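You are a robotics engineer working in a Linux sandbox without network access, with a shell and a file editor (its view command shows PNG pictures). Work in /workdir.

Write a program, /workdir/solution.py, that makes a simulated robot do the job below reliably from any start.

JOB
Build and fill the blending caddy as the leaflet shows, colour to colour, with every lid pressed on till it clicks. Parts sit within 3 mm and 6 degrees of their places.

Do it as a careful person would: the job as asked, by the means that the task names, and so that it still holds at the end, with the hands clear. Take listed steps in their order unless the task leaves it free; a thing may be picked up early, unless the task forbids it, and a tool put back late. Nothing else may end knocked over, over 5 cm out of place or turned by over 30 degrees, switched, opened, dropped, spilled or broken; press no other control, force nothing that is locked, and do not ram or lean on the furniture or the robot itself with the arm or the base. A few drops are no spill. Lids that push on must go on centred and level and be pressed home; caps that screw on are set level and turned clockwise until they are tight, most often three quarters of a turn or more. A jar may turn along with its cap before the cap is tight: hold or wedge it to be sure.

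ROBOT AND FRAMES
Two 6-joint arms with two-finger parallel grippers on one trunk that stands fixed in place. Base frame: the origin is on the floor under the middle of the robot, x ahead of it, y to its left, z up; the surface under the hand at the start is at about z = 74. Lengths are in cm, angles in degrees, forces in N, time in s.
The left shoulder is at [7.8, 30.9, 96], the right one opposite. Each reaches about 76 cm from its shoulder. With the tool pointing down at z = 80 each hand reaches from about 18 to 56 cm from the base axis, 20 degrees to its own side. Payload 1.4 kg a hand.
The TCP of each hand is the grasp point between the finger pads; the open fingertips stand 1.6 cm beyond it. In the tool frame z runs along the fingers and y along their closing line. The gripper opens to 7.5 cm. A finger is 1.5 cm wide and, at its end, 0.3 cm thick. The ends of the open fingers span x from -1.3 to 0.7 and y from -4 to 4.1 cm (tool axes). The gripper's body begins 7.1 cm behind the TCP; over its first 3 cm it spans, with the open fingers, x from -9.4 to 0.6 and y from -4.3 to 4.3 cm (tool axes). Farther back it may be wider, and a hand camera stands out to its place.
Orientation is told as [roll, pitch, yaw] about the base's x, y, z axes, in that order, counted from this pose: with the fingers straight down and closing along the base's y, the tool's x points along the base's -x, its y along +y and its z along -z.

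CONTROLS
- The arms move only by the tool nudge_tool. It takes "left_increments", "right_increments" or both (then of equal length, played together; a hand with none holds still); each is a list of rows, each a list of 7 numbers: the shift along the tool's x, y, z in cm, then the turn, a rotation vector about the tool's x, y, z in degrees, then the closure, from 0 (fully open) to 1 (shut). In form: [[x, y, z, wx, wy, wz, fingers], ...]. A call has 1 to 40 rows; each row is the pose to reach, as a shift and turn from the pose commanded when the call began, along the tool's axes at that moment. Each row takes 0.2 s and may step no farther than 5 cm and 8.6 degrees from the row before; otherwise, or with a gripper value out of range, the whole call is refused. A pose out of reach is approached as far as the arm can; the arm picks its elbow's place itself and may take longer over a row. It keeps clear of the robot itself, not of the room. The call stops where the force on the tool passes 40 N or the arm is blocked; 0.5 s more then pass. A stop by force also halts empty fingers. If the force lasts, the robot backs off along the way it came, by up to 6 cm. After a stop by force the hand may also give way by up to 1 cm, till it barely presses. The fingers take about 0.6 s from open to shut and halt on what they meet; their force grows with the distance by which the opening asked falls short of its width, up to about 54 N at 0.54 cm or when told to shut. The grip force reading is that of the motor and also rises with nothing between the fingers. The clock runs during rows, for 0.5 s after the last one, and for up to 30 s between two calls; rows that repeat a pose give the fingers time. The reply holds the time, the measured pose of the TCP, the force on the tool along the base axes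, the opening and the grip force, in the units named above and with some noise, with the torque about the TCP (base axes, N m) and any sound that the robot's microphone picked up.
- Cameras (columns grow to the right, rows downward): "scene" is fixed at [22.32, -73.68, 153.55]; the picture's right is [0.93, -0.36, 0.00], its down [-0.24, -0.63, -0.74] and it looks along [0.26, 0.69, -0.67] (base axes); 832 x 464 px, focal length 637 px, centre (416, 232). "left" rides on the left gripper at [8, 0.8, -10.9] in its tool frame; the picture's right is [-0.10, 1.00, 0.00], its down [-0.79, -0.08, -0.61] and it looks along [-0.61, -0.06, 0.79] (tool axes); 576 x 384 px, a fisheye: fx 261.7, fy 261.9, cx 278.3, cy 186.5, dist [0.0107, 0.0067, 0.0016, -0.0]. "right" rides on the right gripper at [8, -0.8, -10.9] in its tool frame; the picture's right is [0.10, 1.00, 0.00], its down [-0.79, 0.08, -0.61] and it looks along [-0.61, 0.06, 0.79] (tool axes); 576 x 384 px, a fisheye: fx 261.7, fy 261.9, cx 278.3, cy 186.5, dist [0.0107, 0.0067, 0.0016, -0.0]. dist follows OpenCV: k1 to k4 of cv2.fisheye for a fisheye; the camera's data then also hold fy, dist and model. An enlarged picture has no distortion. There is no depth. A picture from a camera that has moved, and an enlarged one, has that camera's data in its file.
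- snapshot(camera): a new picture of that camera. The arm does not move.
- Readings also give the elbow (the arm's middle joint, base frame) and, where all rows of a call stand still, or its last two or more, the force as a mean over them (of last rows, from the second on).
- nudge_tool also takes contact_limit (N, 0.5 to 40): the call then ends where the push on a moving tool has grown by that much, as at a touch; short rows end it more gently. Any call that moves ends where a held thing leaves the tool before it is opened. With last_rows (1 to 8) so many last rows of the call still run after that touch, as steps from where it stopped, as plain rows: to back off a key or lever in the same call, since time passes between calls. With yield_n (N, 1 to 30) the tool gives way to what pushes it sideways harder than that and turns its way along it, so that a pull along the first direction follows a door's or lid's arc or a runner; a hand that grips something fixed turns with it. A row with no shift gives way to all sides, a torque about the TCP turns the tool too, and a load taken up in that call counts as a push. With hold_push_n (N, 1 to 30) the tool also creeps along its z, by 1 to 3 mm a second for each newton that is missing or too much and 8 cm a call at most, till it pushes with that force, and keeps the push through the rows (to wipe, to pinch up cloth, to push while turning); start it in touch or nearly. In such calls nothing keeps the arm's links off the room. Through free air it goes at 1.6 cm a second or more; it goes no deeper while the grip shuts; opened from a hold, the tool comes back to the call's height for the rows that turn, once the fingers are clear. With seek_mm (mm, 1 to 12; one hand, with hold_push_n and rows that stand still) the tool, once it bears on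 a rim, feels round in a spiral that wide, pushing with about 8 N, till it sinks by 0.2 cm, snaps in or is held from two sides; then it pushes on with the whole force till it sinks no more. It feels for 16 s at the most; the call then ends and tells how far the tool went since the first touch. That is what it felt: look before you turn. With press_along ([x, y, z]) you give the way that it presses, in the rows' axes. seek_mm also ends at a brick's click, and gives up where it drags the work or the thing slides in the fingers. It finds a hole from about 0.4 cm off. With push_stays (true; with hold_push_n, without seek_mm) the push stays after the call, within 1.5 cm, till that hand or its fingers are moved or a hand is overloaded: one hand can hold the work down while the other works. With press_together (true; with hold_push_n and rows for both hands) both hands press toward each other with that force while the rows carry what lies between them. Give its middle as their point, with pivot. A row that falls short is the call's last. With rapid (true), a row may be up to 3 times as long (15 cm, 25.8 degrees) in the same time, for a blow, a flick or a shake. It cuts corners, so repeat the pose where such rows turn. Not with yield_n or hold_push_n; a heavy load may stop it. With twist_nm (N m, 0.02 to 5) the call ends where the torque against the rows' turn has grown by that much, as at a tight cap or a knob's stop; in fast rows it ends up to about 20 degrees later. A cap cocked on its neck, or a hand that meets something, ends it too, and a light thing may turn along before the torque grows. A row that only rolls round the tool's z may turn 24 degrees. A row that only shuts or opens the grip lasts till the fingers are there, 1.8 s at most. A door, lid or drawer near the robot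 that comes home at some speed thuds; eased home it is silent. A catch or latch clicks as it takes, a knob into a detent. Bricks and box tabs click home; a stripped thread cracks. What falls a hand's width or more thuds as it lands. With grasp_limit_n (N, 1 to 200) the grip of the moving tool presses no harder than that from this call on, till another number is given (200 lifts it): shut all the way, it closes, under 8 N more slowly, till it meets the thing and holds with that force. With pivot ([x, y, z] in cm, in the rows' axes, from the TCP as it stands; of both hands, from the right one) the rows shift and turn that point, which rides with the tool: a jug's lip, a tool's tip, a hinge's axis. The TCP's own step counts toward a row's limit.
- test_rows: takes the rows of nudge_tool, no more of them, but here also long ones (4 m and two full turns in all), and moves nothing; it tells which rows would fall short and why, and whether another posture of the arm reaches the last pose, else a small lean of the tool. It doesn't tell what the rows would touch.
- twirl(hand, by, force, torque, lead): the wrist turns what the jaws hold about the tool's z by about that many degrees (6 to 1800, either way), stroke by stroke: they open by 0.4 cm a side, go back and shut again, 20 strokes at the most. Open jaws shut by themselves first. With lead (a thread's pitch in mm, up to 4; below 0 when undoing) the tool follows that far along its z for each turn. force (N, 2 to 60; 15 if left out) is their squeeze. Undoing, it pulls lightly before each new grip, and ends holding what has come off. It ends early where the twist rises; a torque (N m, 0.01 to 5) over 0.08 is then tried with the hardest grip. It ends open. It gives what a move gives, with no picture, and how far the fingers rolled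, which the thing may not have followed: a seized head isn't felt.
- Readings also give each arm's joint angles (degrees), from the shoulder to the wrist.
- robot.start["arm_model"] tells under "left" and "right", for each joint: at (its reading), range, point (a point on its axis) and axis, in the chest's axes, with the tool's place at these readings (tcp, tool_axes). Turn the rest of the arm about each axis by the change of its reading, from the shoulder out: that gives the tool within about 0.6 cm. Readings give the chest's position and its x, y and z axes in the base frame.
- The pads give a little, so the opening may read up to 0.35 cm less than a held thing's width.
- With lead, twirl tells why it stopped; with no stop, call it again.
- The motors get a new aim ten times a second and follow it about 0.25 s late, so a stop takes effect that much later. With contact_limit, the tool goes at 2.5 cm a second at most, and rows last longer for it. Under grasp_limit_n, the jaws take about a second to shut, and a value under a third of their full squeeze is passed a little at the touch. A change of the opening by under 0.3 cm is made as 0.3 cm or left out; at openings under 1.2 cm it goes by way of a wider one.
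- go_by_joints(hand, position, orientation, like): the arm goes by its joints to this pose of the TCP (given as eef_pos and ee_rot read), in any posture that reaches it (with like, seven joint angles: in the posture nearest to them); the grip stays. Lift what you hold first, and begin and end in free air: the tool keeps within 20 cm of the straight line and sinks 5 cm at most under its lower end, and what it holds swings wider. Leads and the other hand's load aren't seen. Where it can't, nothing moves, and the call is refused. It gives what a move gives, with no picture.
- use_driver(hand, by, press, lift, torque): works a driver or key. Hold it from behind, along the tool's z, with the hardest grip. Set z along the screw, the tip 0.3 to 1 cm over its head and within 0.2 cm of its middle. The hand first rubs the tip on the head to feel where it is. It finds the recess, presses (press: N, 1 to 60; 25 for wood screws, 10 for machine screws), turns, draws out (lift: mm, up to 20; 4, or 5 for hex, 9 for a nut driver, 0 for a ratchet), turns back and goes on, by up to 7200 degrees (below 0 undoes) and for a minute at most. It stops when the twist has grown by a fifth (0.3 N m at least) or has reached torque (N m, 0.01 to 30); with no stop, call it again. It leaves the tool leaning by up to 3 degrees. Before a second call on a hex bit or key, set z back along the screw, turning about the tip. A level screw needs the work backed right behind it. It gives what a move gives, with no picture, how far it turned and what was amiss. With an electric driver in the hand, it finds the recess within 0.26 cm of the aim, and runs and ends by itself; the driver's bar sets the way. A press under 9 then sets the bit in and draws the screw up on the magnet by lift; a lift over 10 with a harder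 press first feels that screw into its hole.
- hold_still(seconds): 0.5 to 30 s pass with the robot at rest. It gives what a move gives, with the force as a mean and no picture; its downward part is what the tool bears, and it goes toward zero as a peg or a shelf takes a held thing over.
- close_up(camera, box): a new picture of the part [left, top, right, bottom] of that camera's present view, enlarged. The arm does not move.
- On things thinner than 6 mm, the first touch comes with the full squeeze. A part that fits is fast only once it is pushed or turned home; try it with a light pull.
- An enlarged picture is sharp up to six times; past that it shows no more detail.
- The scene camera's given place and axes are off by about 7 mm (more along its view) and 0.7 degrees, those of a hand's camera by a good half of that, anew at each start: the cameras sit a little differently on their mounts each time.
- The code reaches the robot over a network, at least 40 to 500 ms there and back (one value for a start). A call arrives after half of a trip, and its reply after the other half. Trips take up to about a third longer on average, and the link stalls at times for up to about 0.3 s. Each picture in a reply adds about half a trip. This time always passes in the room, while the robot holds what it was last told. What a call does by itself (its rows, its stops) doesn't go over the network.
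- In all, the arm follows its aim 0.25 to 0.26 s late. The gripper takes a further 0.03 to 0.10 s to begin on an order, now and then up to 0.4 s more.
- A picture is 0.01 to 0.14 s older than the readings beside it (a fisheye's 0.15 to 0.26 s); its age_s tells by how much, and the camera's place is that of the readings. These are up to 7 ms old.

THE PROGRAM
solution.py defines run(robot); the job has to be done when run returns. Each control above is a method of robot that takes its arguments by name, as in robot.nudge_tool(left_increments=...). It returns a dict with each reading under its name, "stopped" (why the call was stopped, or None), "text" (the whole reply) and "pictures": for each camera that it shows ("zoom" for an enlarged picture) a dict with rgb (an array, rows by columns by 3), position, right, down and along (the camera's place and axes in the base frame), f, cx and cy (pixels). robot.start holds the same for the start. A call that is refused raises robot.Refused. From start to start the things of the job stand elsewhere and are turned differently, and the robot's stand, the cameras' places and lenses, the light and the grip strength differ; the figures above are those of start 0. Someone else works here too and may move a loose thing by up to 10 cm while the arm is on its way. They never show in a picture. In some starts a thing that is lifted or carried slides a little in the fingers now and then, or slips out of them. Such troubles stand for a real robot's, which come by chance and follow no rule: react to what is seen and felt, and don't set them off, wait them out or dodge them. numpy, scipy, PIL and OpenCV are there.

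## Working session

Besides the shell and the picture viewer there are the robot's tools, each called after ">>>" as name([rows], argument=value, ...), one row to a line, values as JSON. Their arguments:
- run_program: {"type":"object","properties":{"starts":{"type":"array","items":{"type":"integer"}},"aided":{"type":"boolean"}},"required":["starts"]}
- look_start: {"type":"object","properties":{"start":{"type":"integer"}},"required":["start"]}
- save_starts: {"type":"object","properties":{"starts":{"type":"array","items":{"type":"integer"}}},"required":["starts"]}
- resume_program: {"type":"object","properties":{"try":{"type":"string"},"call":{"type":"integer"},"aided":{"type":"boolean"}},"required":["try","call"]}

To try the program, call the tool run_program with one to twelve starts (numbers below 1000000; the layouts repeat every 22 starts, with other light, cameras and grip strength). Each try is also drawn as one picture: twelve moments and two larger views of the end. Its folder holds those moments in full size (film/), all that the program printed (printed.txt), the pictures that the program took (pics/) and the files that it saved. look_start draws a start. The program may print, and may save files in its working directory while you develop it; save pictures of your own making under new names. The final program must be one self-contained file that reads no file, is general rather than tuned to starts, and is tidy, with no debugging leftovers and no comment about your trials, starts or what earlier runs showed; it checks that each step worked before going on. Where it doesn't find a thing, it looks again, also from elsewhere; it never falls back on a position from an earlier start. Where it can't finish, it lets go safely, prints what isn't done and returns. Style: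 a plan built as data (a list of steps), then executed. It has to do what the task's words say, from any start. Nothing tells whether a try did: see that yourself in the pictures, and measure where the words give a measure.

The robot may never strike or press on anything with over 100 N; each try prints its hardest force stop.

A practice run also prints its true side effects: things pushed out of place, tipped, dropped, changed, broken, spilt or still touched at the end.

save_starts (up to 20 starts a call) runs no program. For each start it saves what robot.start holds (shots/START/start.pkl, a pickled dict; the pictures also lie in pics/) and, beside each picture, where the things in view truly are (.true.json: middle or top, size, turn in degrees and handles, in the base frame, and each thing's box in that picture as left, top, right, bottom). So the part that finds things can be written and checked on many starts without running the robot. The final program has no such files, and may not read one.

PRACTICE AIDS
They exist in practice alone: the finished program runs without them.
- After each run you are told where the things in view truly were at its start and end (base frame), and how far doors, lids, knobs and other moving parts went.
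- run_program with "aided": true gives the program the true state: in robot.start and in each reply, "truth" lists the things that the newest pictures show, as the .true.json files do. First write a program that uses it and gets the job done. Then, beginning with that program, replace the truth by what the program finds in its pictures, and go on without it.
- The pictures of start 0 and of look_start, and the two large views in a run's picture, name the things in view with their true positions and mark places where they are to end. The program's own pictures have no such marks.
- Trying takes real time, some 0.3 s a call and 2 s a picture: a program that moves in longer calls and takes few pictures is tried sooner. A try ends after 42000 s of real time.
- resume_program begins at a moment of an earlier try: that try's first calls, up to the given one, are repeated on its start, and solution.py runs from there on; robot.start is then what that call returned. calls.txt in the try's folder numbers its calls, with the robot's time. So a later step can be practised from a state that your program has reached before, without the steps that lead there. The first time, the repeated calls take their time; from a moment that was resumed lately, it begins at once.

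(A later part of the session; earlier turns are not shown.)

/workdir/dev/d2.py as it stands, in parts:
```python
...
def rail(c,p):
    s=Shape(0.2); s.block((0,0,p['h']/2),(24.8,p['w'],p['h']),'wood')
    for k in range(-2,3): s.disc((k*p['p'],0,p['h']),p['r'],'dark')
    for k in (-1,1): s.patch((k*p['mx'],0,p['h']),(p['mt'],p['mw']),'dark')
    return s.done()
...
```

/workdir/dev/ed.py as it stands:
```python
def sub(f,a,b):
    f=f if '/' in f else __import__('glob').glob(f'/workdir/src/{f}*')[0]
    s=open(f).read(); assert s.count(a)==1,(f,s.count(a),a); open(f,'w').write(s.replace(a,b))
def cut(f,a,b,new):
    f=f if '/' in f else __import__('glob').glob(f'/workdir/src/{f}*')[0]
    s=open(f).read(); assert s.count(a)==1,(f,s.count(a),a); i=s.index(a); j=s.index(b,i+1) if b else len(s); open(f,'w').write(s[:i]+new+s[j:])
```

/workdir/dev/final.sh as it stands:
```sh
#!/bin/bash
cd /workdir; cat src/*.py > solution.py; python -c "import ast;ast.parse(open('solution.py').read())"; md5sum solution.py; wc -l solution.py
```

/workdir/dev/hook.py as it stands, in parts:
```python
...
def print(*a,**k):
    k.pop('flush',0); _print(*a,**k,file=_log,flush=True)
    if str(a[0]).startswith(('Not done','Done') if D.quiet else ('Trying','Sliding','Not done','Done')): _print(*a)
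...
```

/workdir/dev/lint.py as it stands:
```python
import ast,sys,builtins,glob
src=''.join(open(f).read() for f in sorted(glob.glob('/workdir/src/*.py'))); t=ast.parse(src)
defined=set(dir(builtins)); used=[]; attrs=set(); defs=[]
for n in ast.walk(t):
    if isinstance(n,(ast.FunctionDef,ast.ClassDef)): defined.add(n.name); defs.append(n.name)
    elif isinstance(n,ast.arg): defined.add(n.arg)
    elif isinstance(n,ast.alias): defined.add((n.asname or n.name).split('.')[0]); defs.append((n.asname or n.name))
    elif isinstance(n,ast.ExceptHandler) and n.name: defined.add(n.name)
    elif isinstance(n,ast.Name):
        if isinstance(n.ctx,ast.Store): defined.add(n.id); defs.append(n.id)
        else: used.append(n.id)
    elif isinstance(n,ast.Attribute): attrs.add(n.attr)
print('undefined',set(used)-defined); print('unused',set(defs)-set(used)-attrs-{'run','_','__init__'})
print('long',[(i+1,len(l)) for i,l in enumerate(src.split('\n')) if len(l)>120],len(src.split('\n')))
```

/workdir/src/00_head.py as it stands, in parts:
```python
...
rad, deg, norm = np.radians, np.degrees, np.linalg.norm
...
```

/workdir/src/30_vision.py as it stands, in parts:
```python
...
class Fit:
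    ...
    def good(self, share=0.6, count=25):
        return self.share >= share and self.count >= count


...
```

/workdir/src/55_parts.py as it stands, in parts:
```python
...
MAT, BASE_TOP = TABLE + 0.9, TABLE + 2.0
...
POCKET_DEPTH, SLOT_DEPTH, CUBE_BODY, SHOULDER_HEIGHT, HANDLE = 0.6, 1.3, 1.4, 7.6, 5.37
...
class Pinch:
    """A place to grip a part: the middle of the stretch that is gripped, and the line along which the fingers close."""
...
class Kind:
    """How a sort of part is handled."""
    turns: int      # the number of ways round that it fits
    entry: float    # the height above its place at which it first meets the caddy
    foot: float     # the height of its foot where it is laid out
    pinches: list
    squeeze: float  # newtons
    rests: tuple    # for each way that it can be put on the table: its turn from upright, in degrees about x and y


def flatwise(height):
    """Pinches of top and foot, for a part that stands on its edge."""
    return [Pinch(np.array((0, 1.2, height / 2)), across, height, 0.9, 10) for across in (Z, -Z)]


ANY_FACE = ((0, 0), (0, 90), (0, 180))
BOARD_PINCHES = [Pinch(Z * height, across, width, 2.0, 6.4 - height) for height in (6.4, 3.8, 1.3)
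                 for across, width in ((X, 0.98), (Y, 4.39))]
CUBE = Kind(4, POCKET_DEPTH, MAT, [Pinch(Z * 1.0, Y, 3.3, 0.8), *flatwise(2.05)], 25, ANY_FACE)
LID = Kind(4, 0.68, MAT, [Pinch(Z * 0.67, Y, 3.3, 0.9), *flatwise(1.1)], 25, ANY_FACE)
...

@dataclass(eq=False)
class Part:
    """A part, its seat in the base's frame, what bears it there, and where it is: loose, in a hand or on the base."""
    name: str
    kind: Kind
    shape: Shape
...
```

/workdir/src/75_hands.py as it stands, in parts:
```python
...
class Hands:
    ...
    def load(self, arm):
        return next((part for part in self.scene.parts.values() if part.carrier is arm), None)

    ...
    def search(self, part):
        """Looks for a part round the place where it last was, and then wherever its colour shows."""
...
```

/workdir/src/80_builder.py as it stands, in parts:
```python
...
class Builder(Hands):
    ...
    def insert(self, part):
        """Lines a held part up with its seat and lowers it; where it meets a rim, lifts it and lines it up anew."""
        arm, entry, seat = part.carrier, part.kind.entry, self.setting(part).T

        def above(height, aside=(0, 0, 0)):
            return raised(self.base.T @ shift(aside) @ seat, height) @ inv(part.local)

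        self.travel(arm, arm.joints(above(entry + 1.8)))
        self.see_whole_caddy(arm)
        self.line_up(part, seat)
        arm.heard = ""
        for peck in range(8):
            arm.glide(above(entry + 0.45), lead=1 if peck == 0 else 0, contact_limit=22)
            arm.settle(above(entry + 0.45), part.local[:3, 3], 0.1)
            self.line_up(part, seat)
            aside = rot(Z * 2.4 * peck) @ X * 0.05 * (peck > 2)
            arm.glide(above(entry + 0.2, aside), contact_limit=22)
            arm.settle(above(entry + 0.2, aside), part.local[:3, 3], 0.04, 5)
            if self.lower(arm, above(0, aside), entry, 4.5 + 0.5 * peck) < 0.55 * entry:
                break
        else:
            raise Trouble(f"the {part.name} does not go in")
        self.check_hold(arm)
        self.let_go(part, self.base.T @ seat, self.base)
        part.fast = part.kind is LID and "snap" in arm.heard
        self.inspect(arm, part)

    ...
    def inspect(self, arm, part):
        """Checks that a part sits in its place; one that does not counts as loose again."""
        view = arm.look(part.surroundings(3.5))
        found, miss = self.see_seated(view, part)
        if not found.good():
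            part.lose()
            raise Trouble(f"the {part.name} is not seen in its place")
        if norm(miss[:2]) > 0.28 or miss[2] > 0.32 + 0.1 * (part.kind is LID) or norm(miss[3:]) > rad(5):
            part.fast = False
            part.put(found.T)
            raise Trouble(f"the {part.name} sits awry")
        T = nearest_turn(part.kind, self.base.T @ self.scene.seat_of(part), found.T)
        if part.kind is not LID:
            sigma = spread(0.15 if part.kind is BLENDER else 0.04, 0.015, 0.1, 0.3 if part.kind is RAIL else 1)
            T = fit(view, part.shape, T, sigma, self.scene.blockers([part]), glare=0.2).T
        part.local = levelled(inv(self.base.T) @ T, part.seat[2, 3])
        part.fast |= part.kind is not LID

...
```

```bash
cd /workdir; python - <<'E'
import glob,re,collections,numpy as np
S=collections.defaultdict(list)
for f in glob.glob('runs/02[1-9]_*/log.txt'):
    kind=None
    for l in open(f):
        m=re.match(r'(insert|press|review) (.*) t=',l)
        if m: kind=m[2].split()[-1]
        elif kind and ' seated ' in l:
            m=re.search(r'seated (\S+)/(\d+) \[(.*?)\|(.*?)\](?: +TRUE \[(.*?)\] yaw (\S+) tilt (\S+))?',l); d=np.array([float(x) for x in m[3].split()]); a=np.array([float(x) for x in m[4].split()])
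            if not m[5] or float(m[1])<0.6: continue
            t=np.array([float(x) for x in m[5].split()])
            S[kind].append((np.hypot(*d[:2]),d[2],np.hypot(*a[:2]),abs(a[2]),np.hypot(*t[:2]),t[2],float(m[7]),abs(float(m[6])),float(m[1])))
np.set_printoptions(precision=2,suppress=True,linewidth=160)
for k,v in S.items():
    v=np.array(v); good=v[(v[:,5]<2.5+(k=='lid')*0)&(v[:,6]<2.5)]
    print(k,len(v),len(good),'cols: xy z tilt yaw | true xy z tilt yaw | share'); print(np.percentile(good,[0,50,90,99,100],axis=0))
    if k=='rail': print('rise ok',np.sort(good[:,1]+112*np.radians(good[:,2]))[-8:],'bad',np.sort([r[1]+112*np.radians(r[2]) for r in v if r[6]>=2.5]))
E
grep -h -B1 -A1 awry runs/026_*/printed.txt | head -30; sed -n 30,75p src/10_geometry.py
```

```text
cube 210 210 cols: xy z tilt yaw | true xy z tilt yaw | share
[[ 0.   -1.    0.    0.    0.   -0.5   0.    0.    0.75]
 [ 0.55 -0.2   0.7   0.1   0.7  -0.5   0.    0.    0.97]
 [ 0.98  0.2   1.02  0.3   1.35 -0.5   0.    1.    0.99]
 [ 1.31  0.5   1.43  0.69  1.81 -0.5   0.    1.    1.  ]
 [ 1.75  1.1   2.94  1.1   2.3  -0.5   0.    1.    1.  ]]
lid 167 167 cols: xy z tilt yaw | true xy z tilt yaw | share
[[ 0.   -0.6   0.    0.    0.11  0.5   0.    0.    0.77]
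 [ 0.61  0.8   0.32  0.2   0.88  1.5   0.    0.    0.98]
 [ 1.2   1.2   0.7   0.6   1.45  1.5   0.    1.    1.  ]
 [ 1.75  1.6   1.08  1.14  1.86  1.5   0.    1.34  1.  ]
 [ 1.93  1.6   1.25  1.6   1.98  1.5   0.    2.    1.  ]]
upright 81 80 cols: xy z tilt yaw | true xy z tilt yaw | share
[[ 0.1  -1.6   0.1   0.    0.07  0.    0.    0.    0.79]
 [ 0.54 -0.3   0.44  0.2   0.76 -0.    0.    0.    0.94]
 [ 1.05  0.3   0.89  0.81  1.18  0.    0.    1.    0.97]
 [ 1.36  0.62  1.42  1.32  1.55  0.    0.21  1.    1.  ]
 [ 1.43  0.7   1.52  1.4   2.09  0.    1.    1.    1.  ]]
rail 40 31 cols: xy z tilt yaw | true xy z tilt yaw | share
[[ 0.1  -2.1   0.1   0.    0.15  0.    0.    0.    0.91]
 [ 0.51 -0.2   0.36  0.1   0.81  0.    0.    0.    0.96]
 [ 1.3   0.7   0.71  0.2   1.16  0.    0.    0.    0.98]
 [ 2.12  1.07  0.99  0.2   1.57 -0.    0.    1.    0.99]
 [ 2.34  1.1   1.02  0.2   1.7   0.    0.    1.    0.99]]
rise ok [1.51 1.57 1.72 1.75 1.89 2.05 2.18 2.31] bad [-0.72  0.28  0.68  8.11 10.05 10.08 11.82 13.15 13.83]
blender 169 169 cols: xy z tilt yaw | true xy z tilt yaw | share
[[ 0.22 -0.2   0.    0.    0.    1.2   0.    0.    0.63]
 [ 1.    1.4   0.63  0.    1.65  1.2   0.   24.    0.79]
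 [ 1.77  2.1   1.08  0.    2.39  1.2   0.   39.    0.84]
 [ 2.37  2.83  1.47  0.    2.93  1.2   0.   45.    0.9 ]
 [ 3.18  2.9   1.78  0.    2.99  1.2   0.   45.    0.94]]
Sliding the base: the base is not where it was.
Trying to hang the orange blender in the rail: the orange blender sits awry.
Done: the caddy is built and filled.
--
Trying to lay the rail on the uprights: the rail sits awry.
Trying to hang the orange blender in the rail: the orange blender sits awry.
Done: the caddy is built and filled.
--
Trying to lay the rail on the uprights: the rail sits awry.
Trying to hang the purple blender in the rail: the purple blender sits awry.
Done: the caddy is built and filled.

def apply(T, points):
    return np.asarray(points, float) @ T[:3, :3].T + T[:3, 3]


def unit(v):
    return v / np.maximum(norm(v, axis=-1, keepdims=True), 1e-12)


def wrap(angle):
    return (angle + math.pi) % (2 * math.pi) - math.pi


def yaw_of(T):
    return math.atan2(T[1, 0] - T[0, 1], T[0, 0] + T[1, 1])


def tilt_of(T):
    return math.acos(np.clip(T[2, 2], -1, 1))


def moved(T, step):
    """T shifted by step[:3] and turned about its own origin by step[3:], in outer axes."""
    return pose(rot(step[3:]) @ T[:3, :3], T[:3, 3] + step[:3])


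def between(A, B):
    """The step that moved() needs to take A to B."""
    return np.r_[B[:3, 3] - A[:3, 3], rotvec(B[:3, :3] @ A[:3, :3].T)]


def apart(A, B):
    """How much two poses of a part differ, with turns counted as the way of a point 8 cm off."""
    return norm(between(A, B) * (1, 1, 1, 8, 8, 8))


def turned(T, turn, about):
    R = rot(turn)
    return pose(R, about - R @ about) @ T


def spread(across, height, tilt, yaw):
    """Standard deviations of a pose, as the columns of a matrix; the two angles are given in degrees."""
    return np.diag([across, across, height, rad(tilt), rad(tilt), rad(yaw)])
```

```bash
cd /workdir; python - <<'E'
import glob,re,collections,numpy as np
S=collections.defaultdict(list)
for f in glob.glob('runs/02[1-9]_*/log.txt'):
    kind=None; rail=None; line=None
    for l in open(f):
        m=re.match(r'(insert|press|review) (.*) t=',l)
        if m: kind=m[2].split()[-1]; name=m[2]
        elif kind and l.startswith('   lower'): lo=[float(x) for x in re.search(r'\[(.*?)\|',l)[1].split()]
        elif kind and ' seated ' in l:
            m=re.search(r'seated (\S+)/(\d+) \[(.*?)\|(.*?)\](?: +TRUE \[(.*?)\] yaw (\S+) tilt (\S+))?',l); d=np.array([float(x) for x in m[3].split()])
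            if not m[5] or float(m[1])<0.6: continue
            t=np.array([float(x) for x in m[5].split()])
            if t[2]>2.5 or float(m[7])>2.5: continue
            if kind=='rail': rail=t
            S[kind].append(np.r_[t[:2],d[:2],lo[:2]])
            if kind=='blender' and rail is not None: S['blender-rail'].append(np.r_[t[:2]-rail[:2],d[:2],lo[:2]]); S[name].append(np.r_[t[:2],d[:2],lo[:2]])
np.set_printoptions(precision=2,suppress=True,linewidth=160)
for k,v in S.items():
    v=np.array(v); print(k,len(v),'mean',v.mean(0),'sd',v.std(0),'r',np.percentile(np.hypot(v[:,0],v[:,1]),[50,90,99,100]))
E
python - <<'E'
import pickle,glob
f=sorted(glob.glob('/workdir/runs/029_start18/v1*.pkl'))[-3]
for t in pickle.load(open(f,'rb'))['truth']: print(t)
E
grep -n "def seat_of" -A22 /workdir/src/60_scene.py
```

```text
cube 210 mean [-0.14 -0.03  0.17 -0.28 -0.14  0.15] sd [0.64 0.59 0.37 0.43 0.46 0.48] r [0.7  1.35 1.81 2.3 ]
lid 167 mean [-0.2   0.03  0.21 -0.2  -0.13  0.15] sd [0.68 0.7  0.48 0.55 0.52 0.55] r [0.88 1.45 1.86 1.98]
upright 80 mean [-0.06 -0.05  0.15 -0.05 -0.1  -0.03] sd [0.47 0.71 0.45 0.49 0.45 0.43] r [0.76 1.18 1.55 2.09]
rail 31 mean [ 0.06 -0.1   0.25  0.   -0.14 -0.18] sd [0.65 0.61 0.6  0.49 1.01 0.73] r [0.81 1.16 1.57 1.7 ]
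blender 169 mean [-0.51 -0.11  0.13  0.42  0.5   0.56] sd [0.97 1.3  0.86 0.68 0.83 1.06] r [1.65 2.39 2.93 2.99]
blender-rail 153 mean [-0.61 -0.01  0.18  0.46  0.51  0.57] sd [1.09 1.21 0.83 0.64 0.84 1.06] r [1.42 2.45 3.68 4.06]
orange blender 31 mean [-0.75 -0.05  0.18  0.59  0.71  0.79] sd [0.89 1.48 0.82 0.67 0.92 1.06] r [1.81 2.39 2.9  2.99]
yellow blender 30 mean [-0.7  -0.18  0.12  0.6   0.17  0.21] sd [1.02 1.23 0.76 0.45 0.69 0.77] r [1.64 2.51 2.85 2.91]
teal blender 31 mean [-0.71 -0.17 -0.06  0.65  0.35  0.31] sd [0.87 1.31 0.97 0.59 0.84 0.72] r [1.67 2.58 2.72 2.73]
purple blender 31 mean [-0.26 -0.21  0.12  0.38  0.53  0.3 ] sd [0.84 1.19 0.7  0.57 0.84 0.8 ] r [1.36 2.02 2.88 2.96]
pink blender 30 mean [-0.32  0.    0.54  0.04  0.78  1.26] sd [1.03 1.34 0.76 0.68 0.74 1.41] r [1.65 2.26 2.53 2.57]
{'name': 'caddy base', 'centre': [34.2, 11.8, 75.0], 'size': [25.2, 13.0, 2.0], 'yaw': -86.0, 'tilt': 0, 'foot_top_z': [74.0, 76.0]}
{'name': 'pink ink cube', 'centre': [30.7, 20.0, 76.4], 'size': [3.3, 3.3, 2.1], 'yaw': -86.0, 'tilt': 0, 'foot_top_z': [75.4, 77.5]}
{'name': 'pink mini blender', 'centre': [37.0, 20.6, 81.8], 'size': [2.7, 2.7, 7.5], 'yaw': -33.0, 'tilt': 0, 'foot_top_z': [78.1, 85.6]}
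{'name': 'orange ink cube', 'centre': [30.9, 15.8, 76.4], 'size': [3.3, 3.3, 2.1], 'yaw': -176.0, 'tilt': 0, 'foot_top_z': [75.4, 77.5]}
{'name': 'orange mini blender', 'centre': [37.2, 16.4, 81.8], 'size': [2.7, 2.7, 7.5], 'yaw': -78.0, 'tilt': 0, 'foot_top_z': [78.1, 85.6]}
{'name': 'yellow ink cube', 'centre': [31.2, 11.7, 76.4], 'size': [3.3, 3.3, 2.1], 'yaw': -86.0, 'tilt': 0, 'foot_top_z': [75.4, 77.5]}
{'name': 'yellow mini blender', 'centre': [37.6, 12.3, 81.8], 'size': [2.7, 2.7, 7.5], 'yaw': -40.0, 'tilt': 0, 'foot_top_z': [78.1, 85.6]}
{'name': 'teal ink cube', 'centre': [31.5, 7.4, 76.4], 'size': [3.3, 3.3, 2.1], 'yaw': 4.0, 'tilt': 0, 'foot_top_z': [75.4, 77.5]}
{'name': 'teal mini blender', 'centre': [37.8, 8.0, 81.8], 'size': [2.7, 2.7, 7.5], 'yaw': -55.0, 'tilt': 0, 'foot_top_z': [78.1, 85.6]}
{'name': 'purple ink cube', 'centre': [31.9, 3.2, 76.4], 'size': [3.3, 3.3, 2.1], 'yaw': -176.0, 'tilt': 0, 'foot_top_z': [75.4, 77.5]}
{'name': 'purple mini blender', 'centre': [38.1, 3.7, 81.8], 'size': [2.7, 2.7, 7.5], 'yaw': -70.0, 'tilt': 0, 'foot_top_z': [78.1, 85.6]}
{'name': 'wooden upright', 'centre': [38.3, 0.9, 79.1], 'size': [1.0, 4.4, 8.8], 'yaw': -86.0, 'tilt': 0, 'foot_top_z': [74.7, 83.5]}
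{'name': 'wooden upright', 'centre': [36.7, 23.2, 79.1], 'size': [1.0, 4.4, 8.8], 'yaw': -86.0, 'tilt': 0, 'foot_top_z': [74.7, 83.5]}
{'name': 'tool rail', 'centre': [37.5, 12.1, 82.8], 'size': [24.8, 4.2, 1.0], 'yaw': -86.0, 'tilt': 0, 'foot_top_z': [82.3, 83.3]}
{'name': 'pink lid', 'centre': [30.7, 20.0, 77.4], 'size': [3.3, 3.3, 1.1], 'yaw': -85.0, 'tilt': 0, 'foot_top_z': [76.8, 77.9]}
{'name': 'orange lid', 'centre': [30.9, 15.8, 77.4], 'size': [3.3, 3.3, 1.1], 'yaw': -86.0, 'tilt': 0, 'foot_top_z': [76.8, 77.9]}
87:    def seat_of(self, part):
88-        """A part's seat in the base's frame, moved along with the part that is to bear it."""
89-        support = self.parts.get(part.support)
90-        if support is None or support.carrier is not self.base:
91-            return part.seat
92-        return levelled(support.local, 0) @ inv(levelled(support.seat, 0)) @ part.seat
93-
94-    def caddy(self, without=(), awaited=None):
95-        """The base and what has been set on it, as one shape.
96-
97-        Edges at which two parts touch are left out, and those that an awaited part is to meet count the most.
98-        """
99-        parts = [part for part in self.parts.values() if part.carrier is self.base and part not in without]
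100-        whole = joined([(self.base.shape, np.eye(4))] + [(part.shape, part.local) for part in parts])
101-        owners = np.repeat([self.base] + parts, [len(part.shape.rows) for part in [self.base] + parts])
102-        points, weights = whole.rows[:, :3], whole.rows[:, 15]
103-        for part in parts:
104-            weights *= np.where(owners == part, 0.3, ~part.touches(points, part.local))
105-        if awaited:
106-            weights[awaited.touches(points, self.seat_of(awaited))] *= 6
107-        whole.rows = whole.rows[weights > 0]
108-        return whole
109-
```

```bash
cd /workdir; python - <<'E'
import glob,re,collections,numpy as np,pickle,os
R=[]
for f in glob.glob('runs/02[1-9]_*/log.txt'):
    kind=None; rail=None; line=None
    for l in open(f):
        m=re.match(r'(insert|press|review) (.*) t=',l)
        if m: kind=m[2].split()[-1] if m[1]=='insert' else None
        elif kind and l.startswith('   lower'): lo=[float(x) for x in re.search(r'\[(.*?)\|',l)[1].split()]; la=[float(x) for x in re.search(r'\|(.*?)\]',l)[1].split()]
        elif kind=='blender' and ' seated ' in l:
            m=re.search(r'v(\d+) seated (\S+)/(\d+) \[(.*?)\|(.*?)\](?: +TRUE \[(.*?)\] yaw (\S+) tilt (\S+))?',l); d=np.array([float(x) for x in m[4].split()])
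            if not m[6] or float(m[2])<0.6: continue
            t=np.array([float(x) for x in m[6].split()])
            if t[2]>2.5 or float(m[8])>2.5: continue
            p=os.path.dirname(f)+'/v%03d.pkl'%int(m[1])
            if not os.path.exists(p): continue
            B=pickle.load(open(p,'rb'))['state']['base']
            R.append(np.r_[B[:2,:2]@t[:2],d[:2],lo[:2],la[:2]])
R=np.array(R); np.set_printoptions(precision=2,suppress=True,linewidth=160)
print(len(R),R.mean(0),R.std(0)); print(np.corrcoef(R.T))
A=np.c_[R[:,4:6],np.ones(len(R))]; c=np.linalg.lstsq(A,R[:,:2],rcond=None)[0]; print(c,(R[:,:2]-A@c).std(0))
E
```

```text
169 [ 0.51  0.92  0.13  0.42  0.5   0.56  0.2  -0.17] [0.93 0.97 0.86 0.68 0.83 1.06 0.26 0.22]
[[ 1.    0.04  0.69 -0.05  0.16  0.07  0.13 -0.06]
 [ 0.04  1.   -0.08  0.54  0.17  0.03  0.02 -0.14]
 [ 0.69 -0.08  1.   -0.12  0.06  0.02  0.04 -0.03]
 [-0.05  0.54 -0.12  1.   -0.02 -0.12 -0.14  0.05]
 [ 0.16  0.17  0.06 -0.02  1.    0.56  0.49 -0.71]
 [ 0.07  0.03  0.02 -0.12  0.56  1.    0.78 -0.41]
 [ 0.13  0.02  0.04 -0.14  0.49  0.78  1.   -0.46]
 [-0.06 -0.14 -0.03  0.05 -0.71 -0.41 -0.46  1.  ]]
[[ 0.2   0.26]
 [-0.02 -0.08]
 [ 0.43  0.83]] [0.92 0.95]
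```

```bash
cd /workdir/dev; python - <<'E'
from ed import *
sub('55','''    entry: float    # the height above its place at which it first meets the caddy
''','''    entry: float    # the height above its place at which it first meets the caddy
    home: float     # the height below which it has surely gone in
    play: float     # how far to the side of its place it may seem to be when it sits there
''')
cut('55','CUBE = Kind(','\n\n\n@dataclass(eq=False)\nclass Part','''CUBE = Kind(4, POCKET_DEPTH, 0.33, 0.28, MAT, [Pinch(Z * 1.0, Y, 3.3, 0.8), *flatwise(2.05)], 25, ANY_FACE)
LID = Kind(4, 0.68, 0.37, 0.28, MAT, [Pinch(Z * 0.67, Y, 3.3, 0.9), *flatwise(1.1)], 25, ANY_FACE)
UPRIGHT = Kind(2, SLOT_DEPTH, 0.7, 0.28, MAT, BOARD_PINCHES, 35, ((0, 0), (0, 90), (90, 0)))
RAIL = Kind(2, 1.2, 0.2, 0.28, MAT + 0.8, [Pinch(Z * 0.5, Y, 4.19, 1.2), *flatwise(1.0)], 45,
            ((0, 0), (45, 0), (90, 0)))
BLENDER = Kind(16, HANDLE, 3, 0.4, MAT + 1.4, [Pinch(Z * 6.55, Y, 2.6, 1.6), Pinch(Z * 1.8, Y, 1.35, 1.2, 4.5)], 20,
               ((0, 82), (0, 55), (0, 180)))''')
sub('80','''4.5 + 0.5 * peck) < 0.55 * entry:''','''4.5 + 0.5 * peck) < part.kind.home:''')
sub('80','''        if norm(miss[:2]) > 0.28 or miss[2] > 0.32 + 0.1 * (part.kind is LID) or norm(miss[3:]) > rad(5):
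''','''        rise = miss[2] + norm(miss[3:5]) * norm(part.shape.points[:, :2], axis=1).max()
        if norm(miss[:2]) > part.kind.play or rise > part.kind.play + 0.14 or norm(miss[3:]) > rad(5):
''')
E
grep -n "Kind(" ../src/*.py | cut -c1-80; python lint.py; awk '/^insert first upright/{p=1} /^pick second upright/{p=0} p' ../runs/029_start47/log.txt | cut -c1-170; cat ../runs/029_start47/printed.txt; cat ../runs/026_start{16,18,47}/printed.txt
```

```text
../src/55_parts.py:105:CUBE = Kind(4, POCKET_DEPTH, 0.33, 0.28, MAT, [Pinch(Z * 
../src/55_parts.py:106:LID = Kind(4, 0.68, 0.37, 0.28, MAT, [Pinch(Z * 0.67, Y, 
../src/55_parts.py:107:UPRIGHT = Kind(2, SLOT_DEPTH, 0.7, 0.28, MAT, BOARD_PINCH
../src/55_parts.py:108:RAIL = Kind(2, 1.2, 0.2, 0.28, MAT + 0.8, [Pinch(Z * 0.5,
../src/55_parts.py:110:BLENDER = Kind(16, HANDLE, 3, 0.4, MAT + 1.4, [Pinch(Z * 
undefined set()
unused set()
long [] 2096
insert first upright t=861 real=1175 cpu=65
    v88 caddy 0.84/242 [-1.9 4.8 4.3|0.4 -0.2 0.2]
    v89 held 0.99/105 [1.2 1.0 -0.8|-0.1 1.1 -0.5]
    v89 caddy 0.91/93 [0.1 -0.5 0.4|-0.0 0.1 0.1]
   line [-2.2 7.5 24.6|2.3 0.4 -0.4]  TRUE [-2.6   7.34 27.  ] yaw 0 tilt 2
    v90 held 1.00/106 [-0.1 -0.3 0.1|0.0 0.0 -0.1]
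    v90 caddy 0.62/137 [0.2 -0.6 -0.5|-0.0 0.1 -0.3]
   line [-0.2 -0.9 19.0|-0.2 0.1 0.4]  TRUE [-0.69  1.31 22.  ] yaw 0 tilt 1
   lower -0.35 of 1.30 [-0.2 0.1 -3.5|0.1 -0.1 -0.1] F [2.2 1.6 8.2]
    v91 caddy 0.87/204 [0.3 0.1 0.7|-0.1 0.1 0.1]
   v91 seated 0.94/106 [-0.5 -0.2 -1.0|-0.1 -0.1 0.3]  TRUE [-0.1   0.51 -0.  ] yaw 0 tilt 0
Done: the caddy is built and filled.
Trying to press the yellow lid on: the base is not where it was.
Trying to press the purple lid on: the base is not where it was.
Done: the caddy is built and filled.
Sliding the base: the base is not where it was.
Trying to hang the orange blender in the rail: the orange blender sits awry.
Done: the caddy is built and filled.
Sliding the base: stopped in row 3 (left hand): the force on the tool passed its limit at 46 N (the readings are from after the stop); the commanded pose is now the measured one.
Sliding the base: the base is not where it was.
Sliding the base: the base is not where it was.
Done: the caddy is built and filled.
```

```bash
cd /workdir; cp -r src bak/src_030; dev/final.sh; cp solution.py bak/solution_030.py
```

```text
5cef904681bee9a26dcd7a2d523050d8  solution.py
2095 solution.py
```

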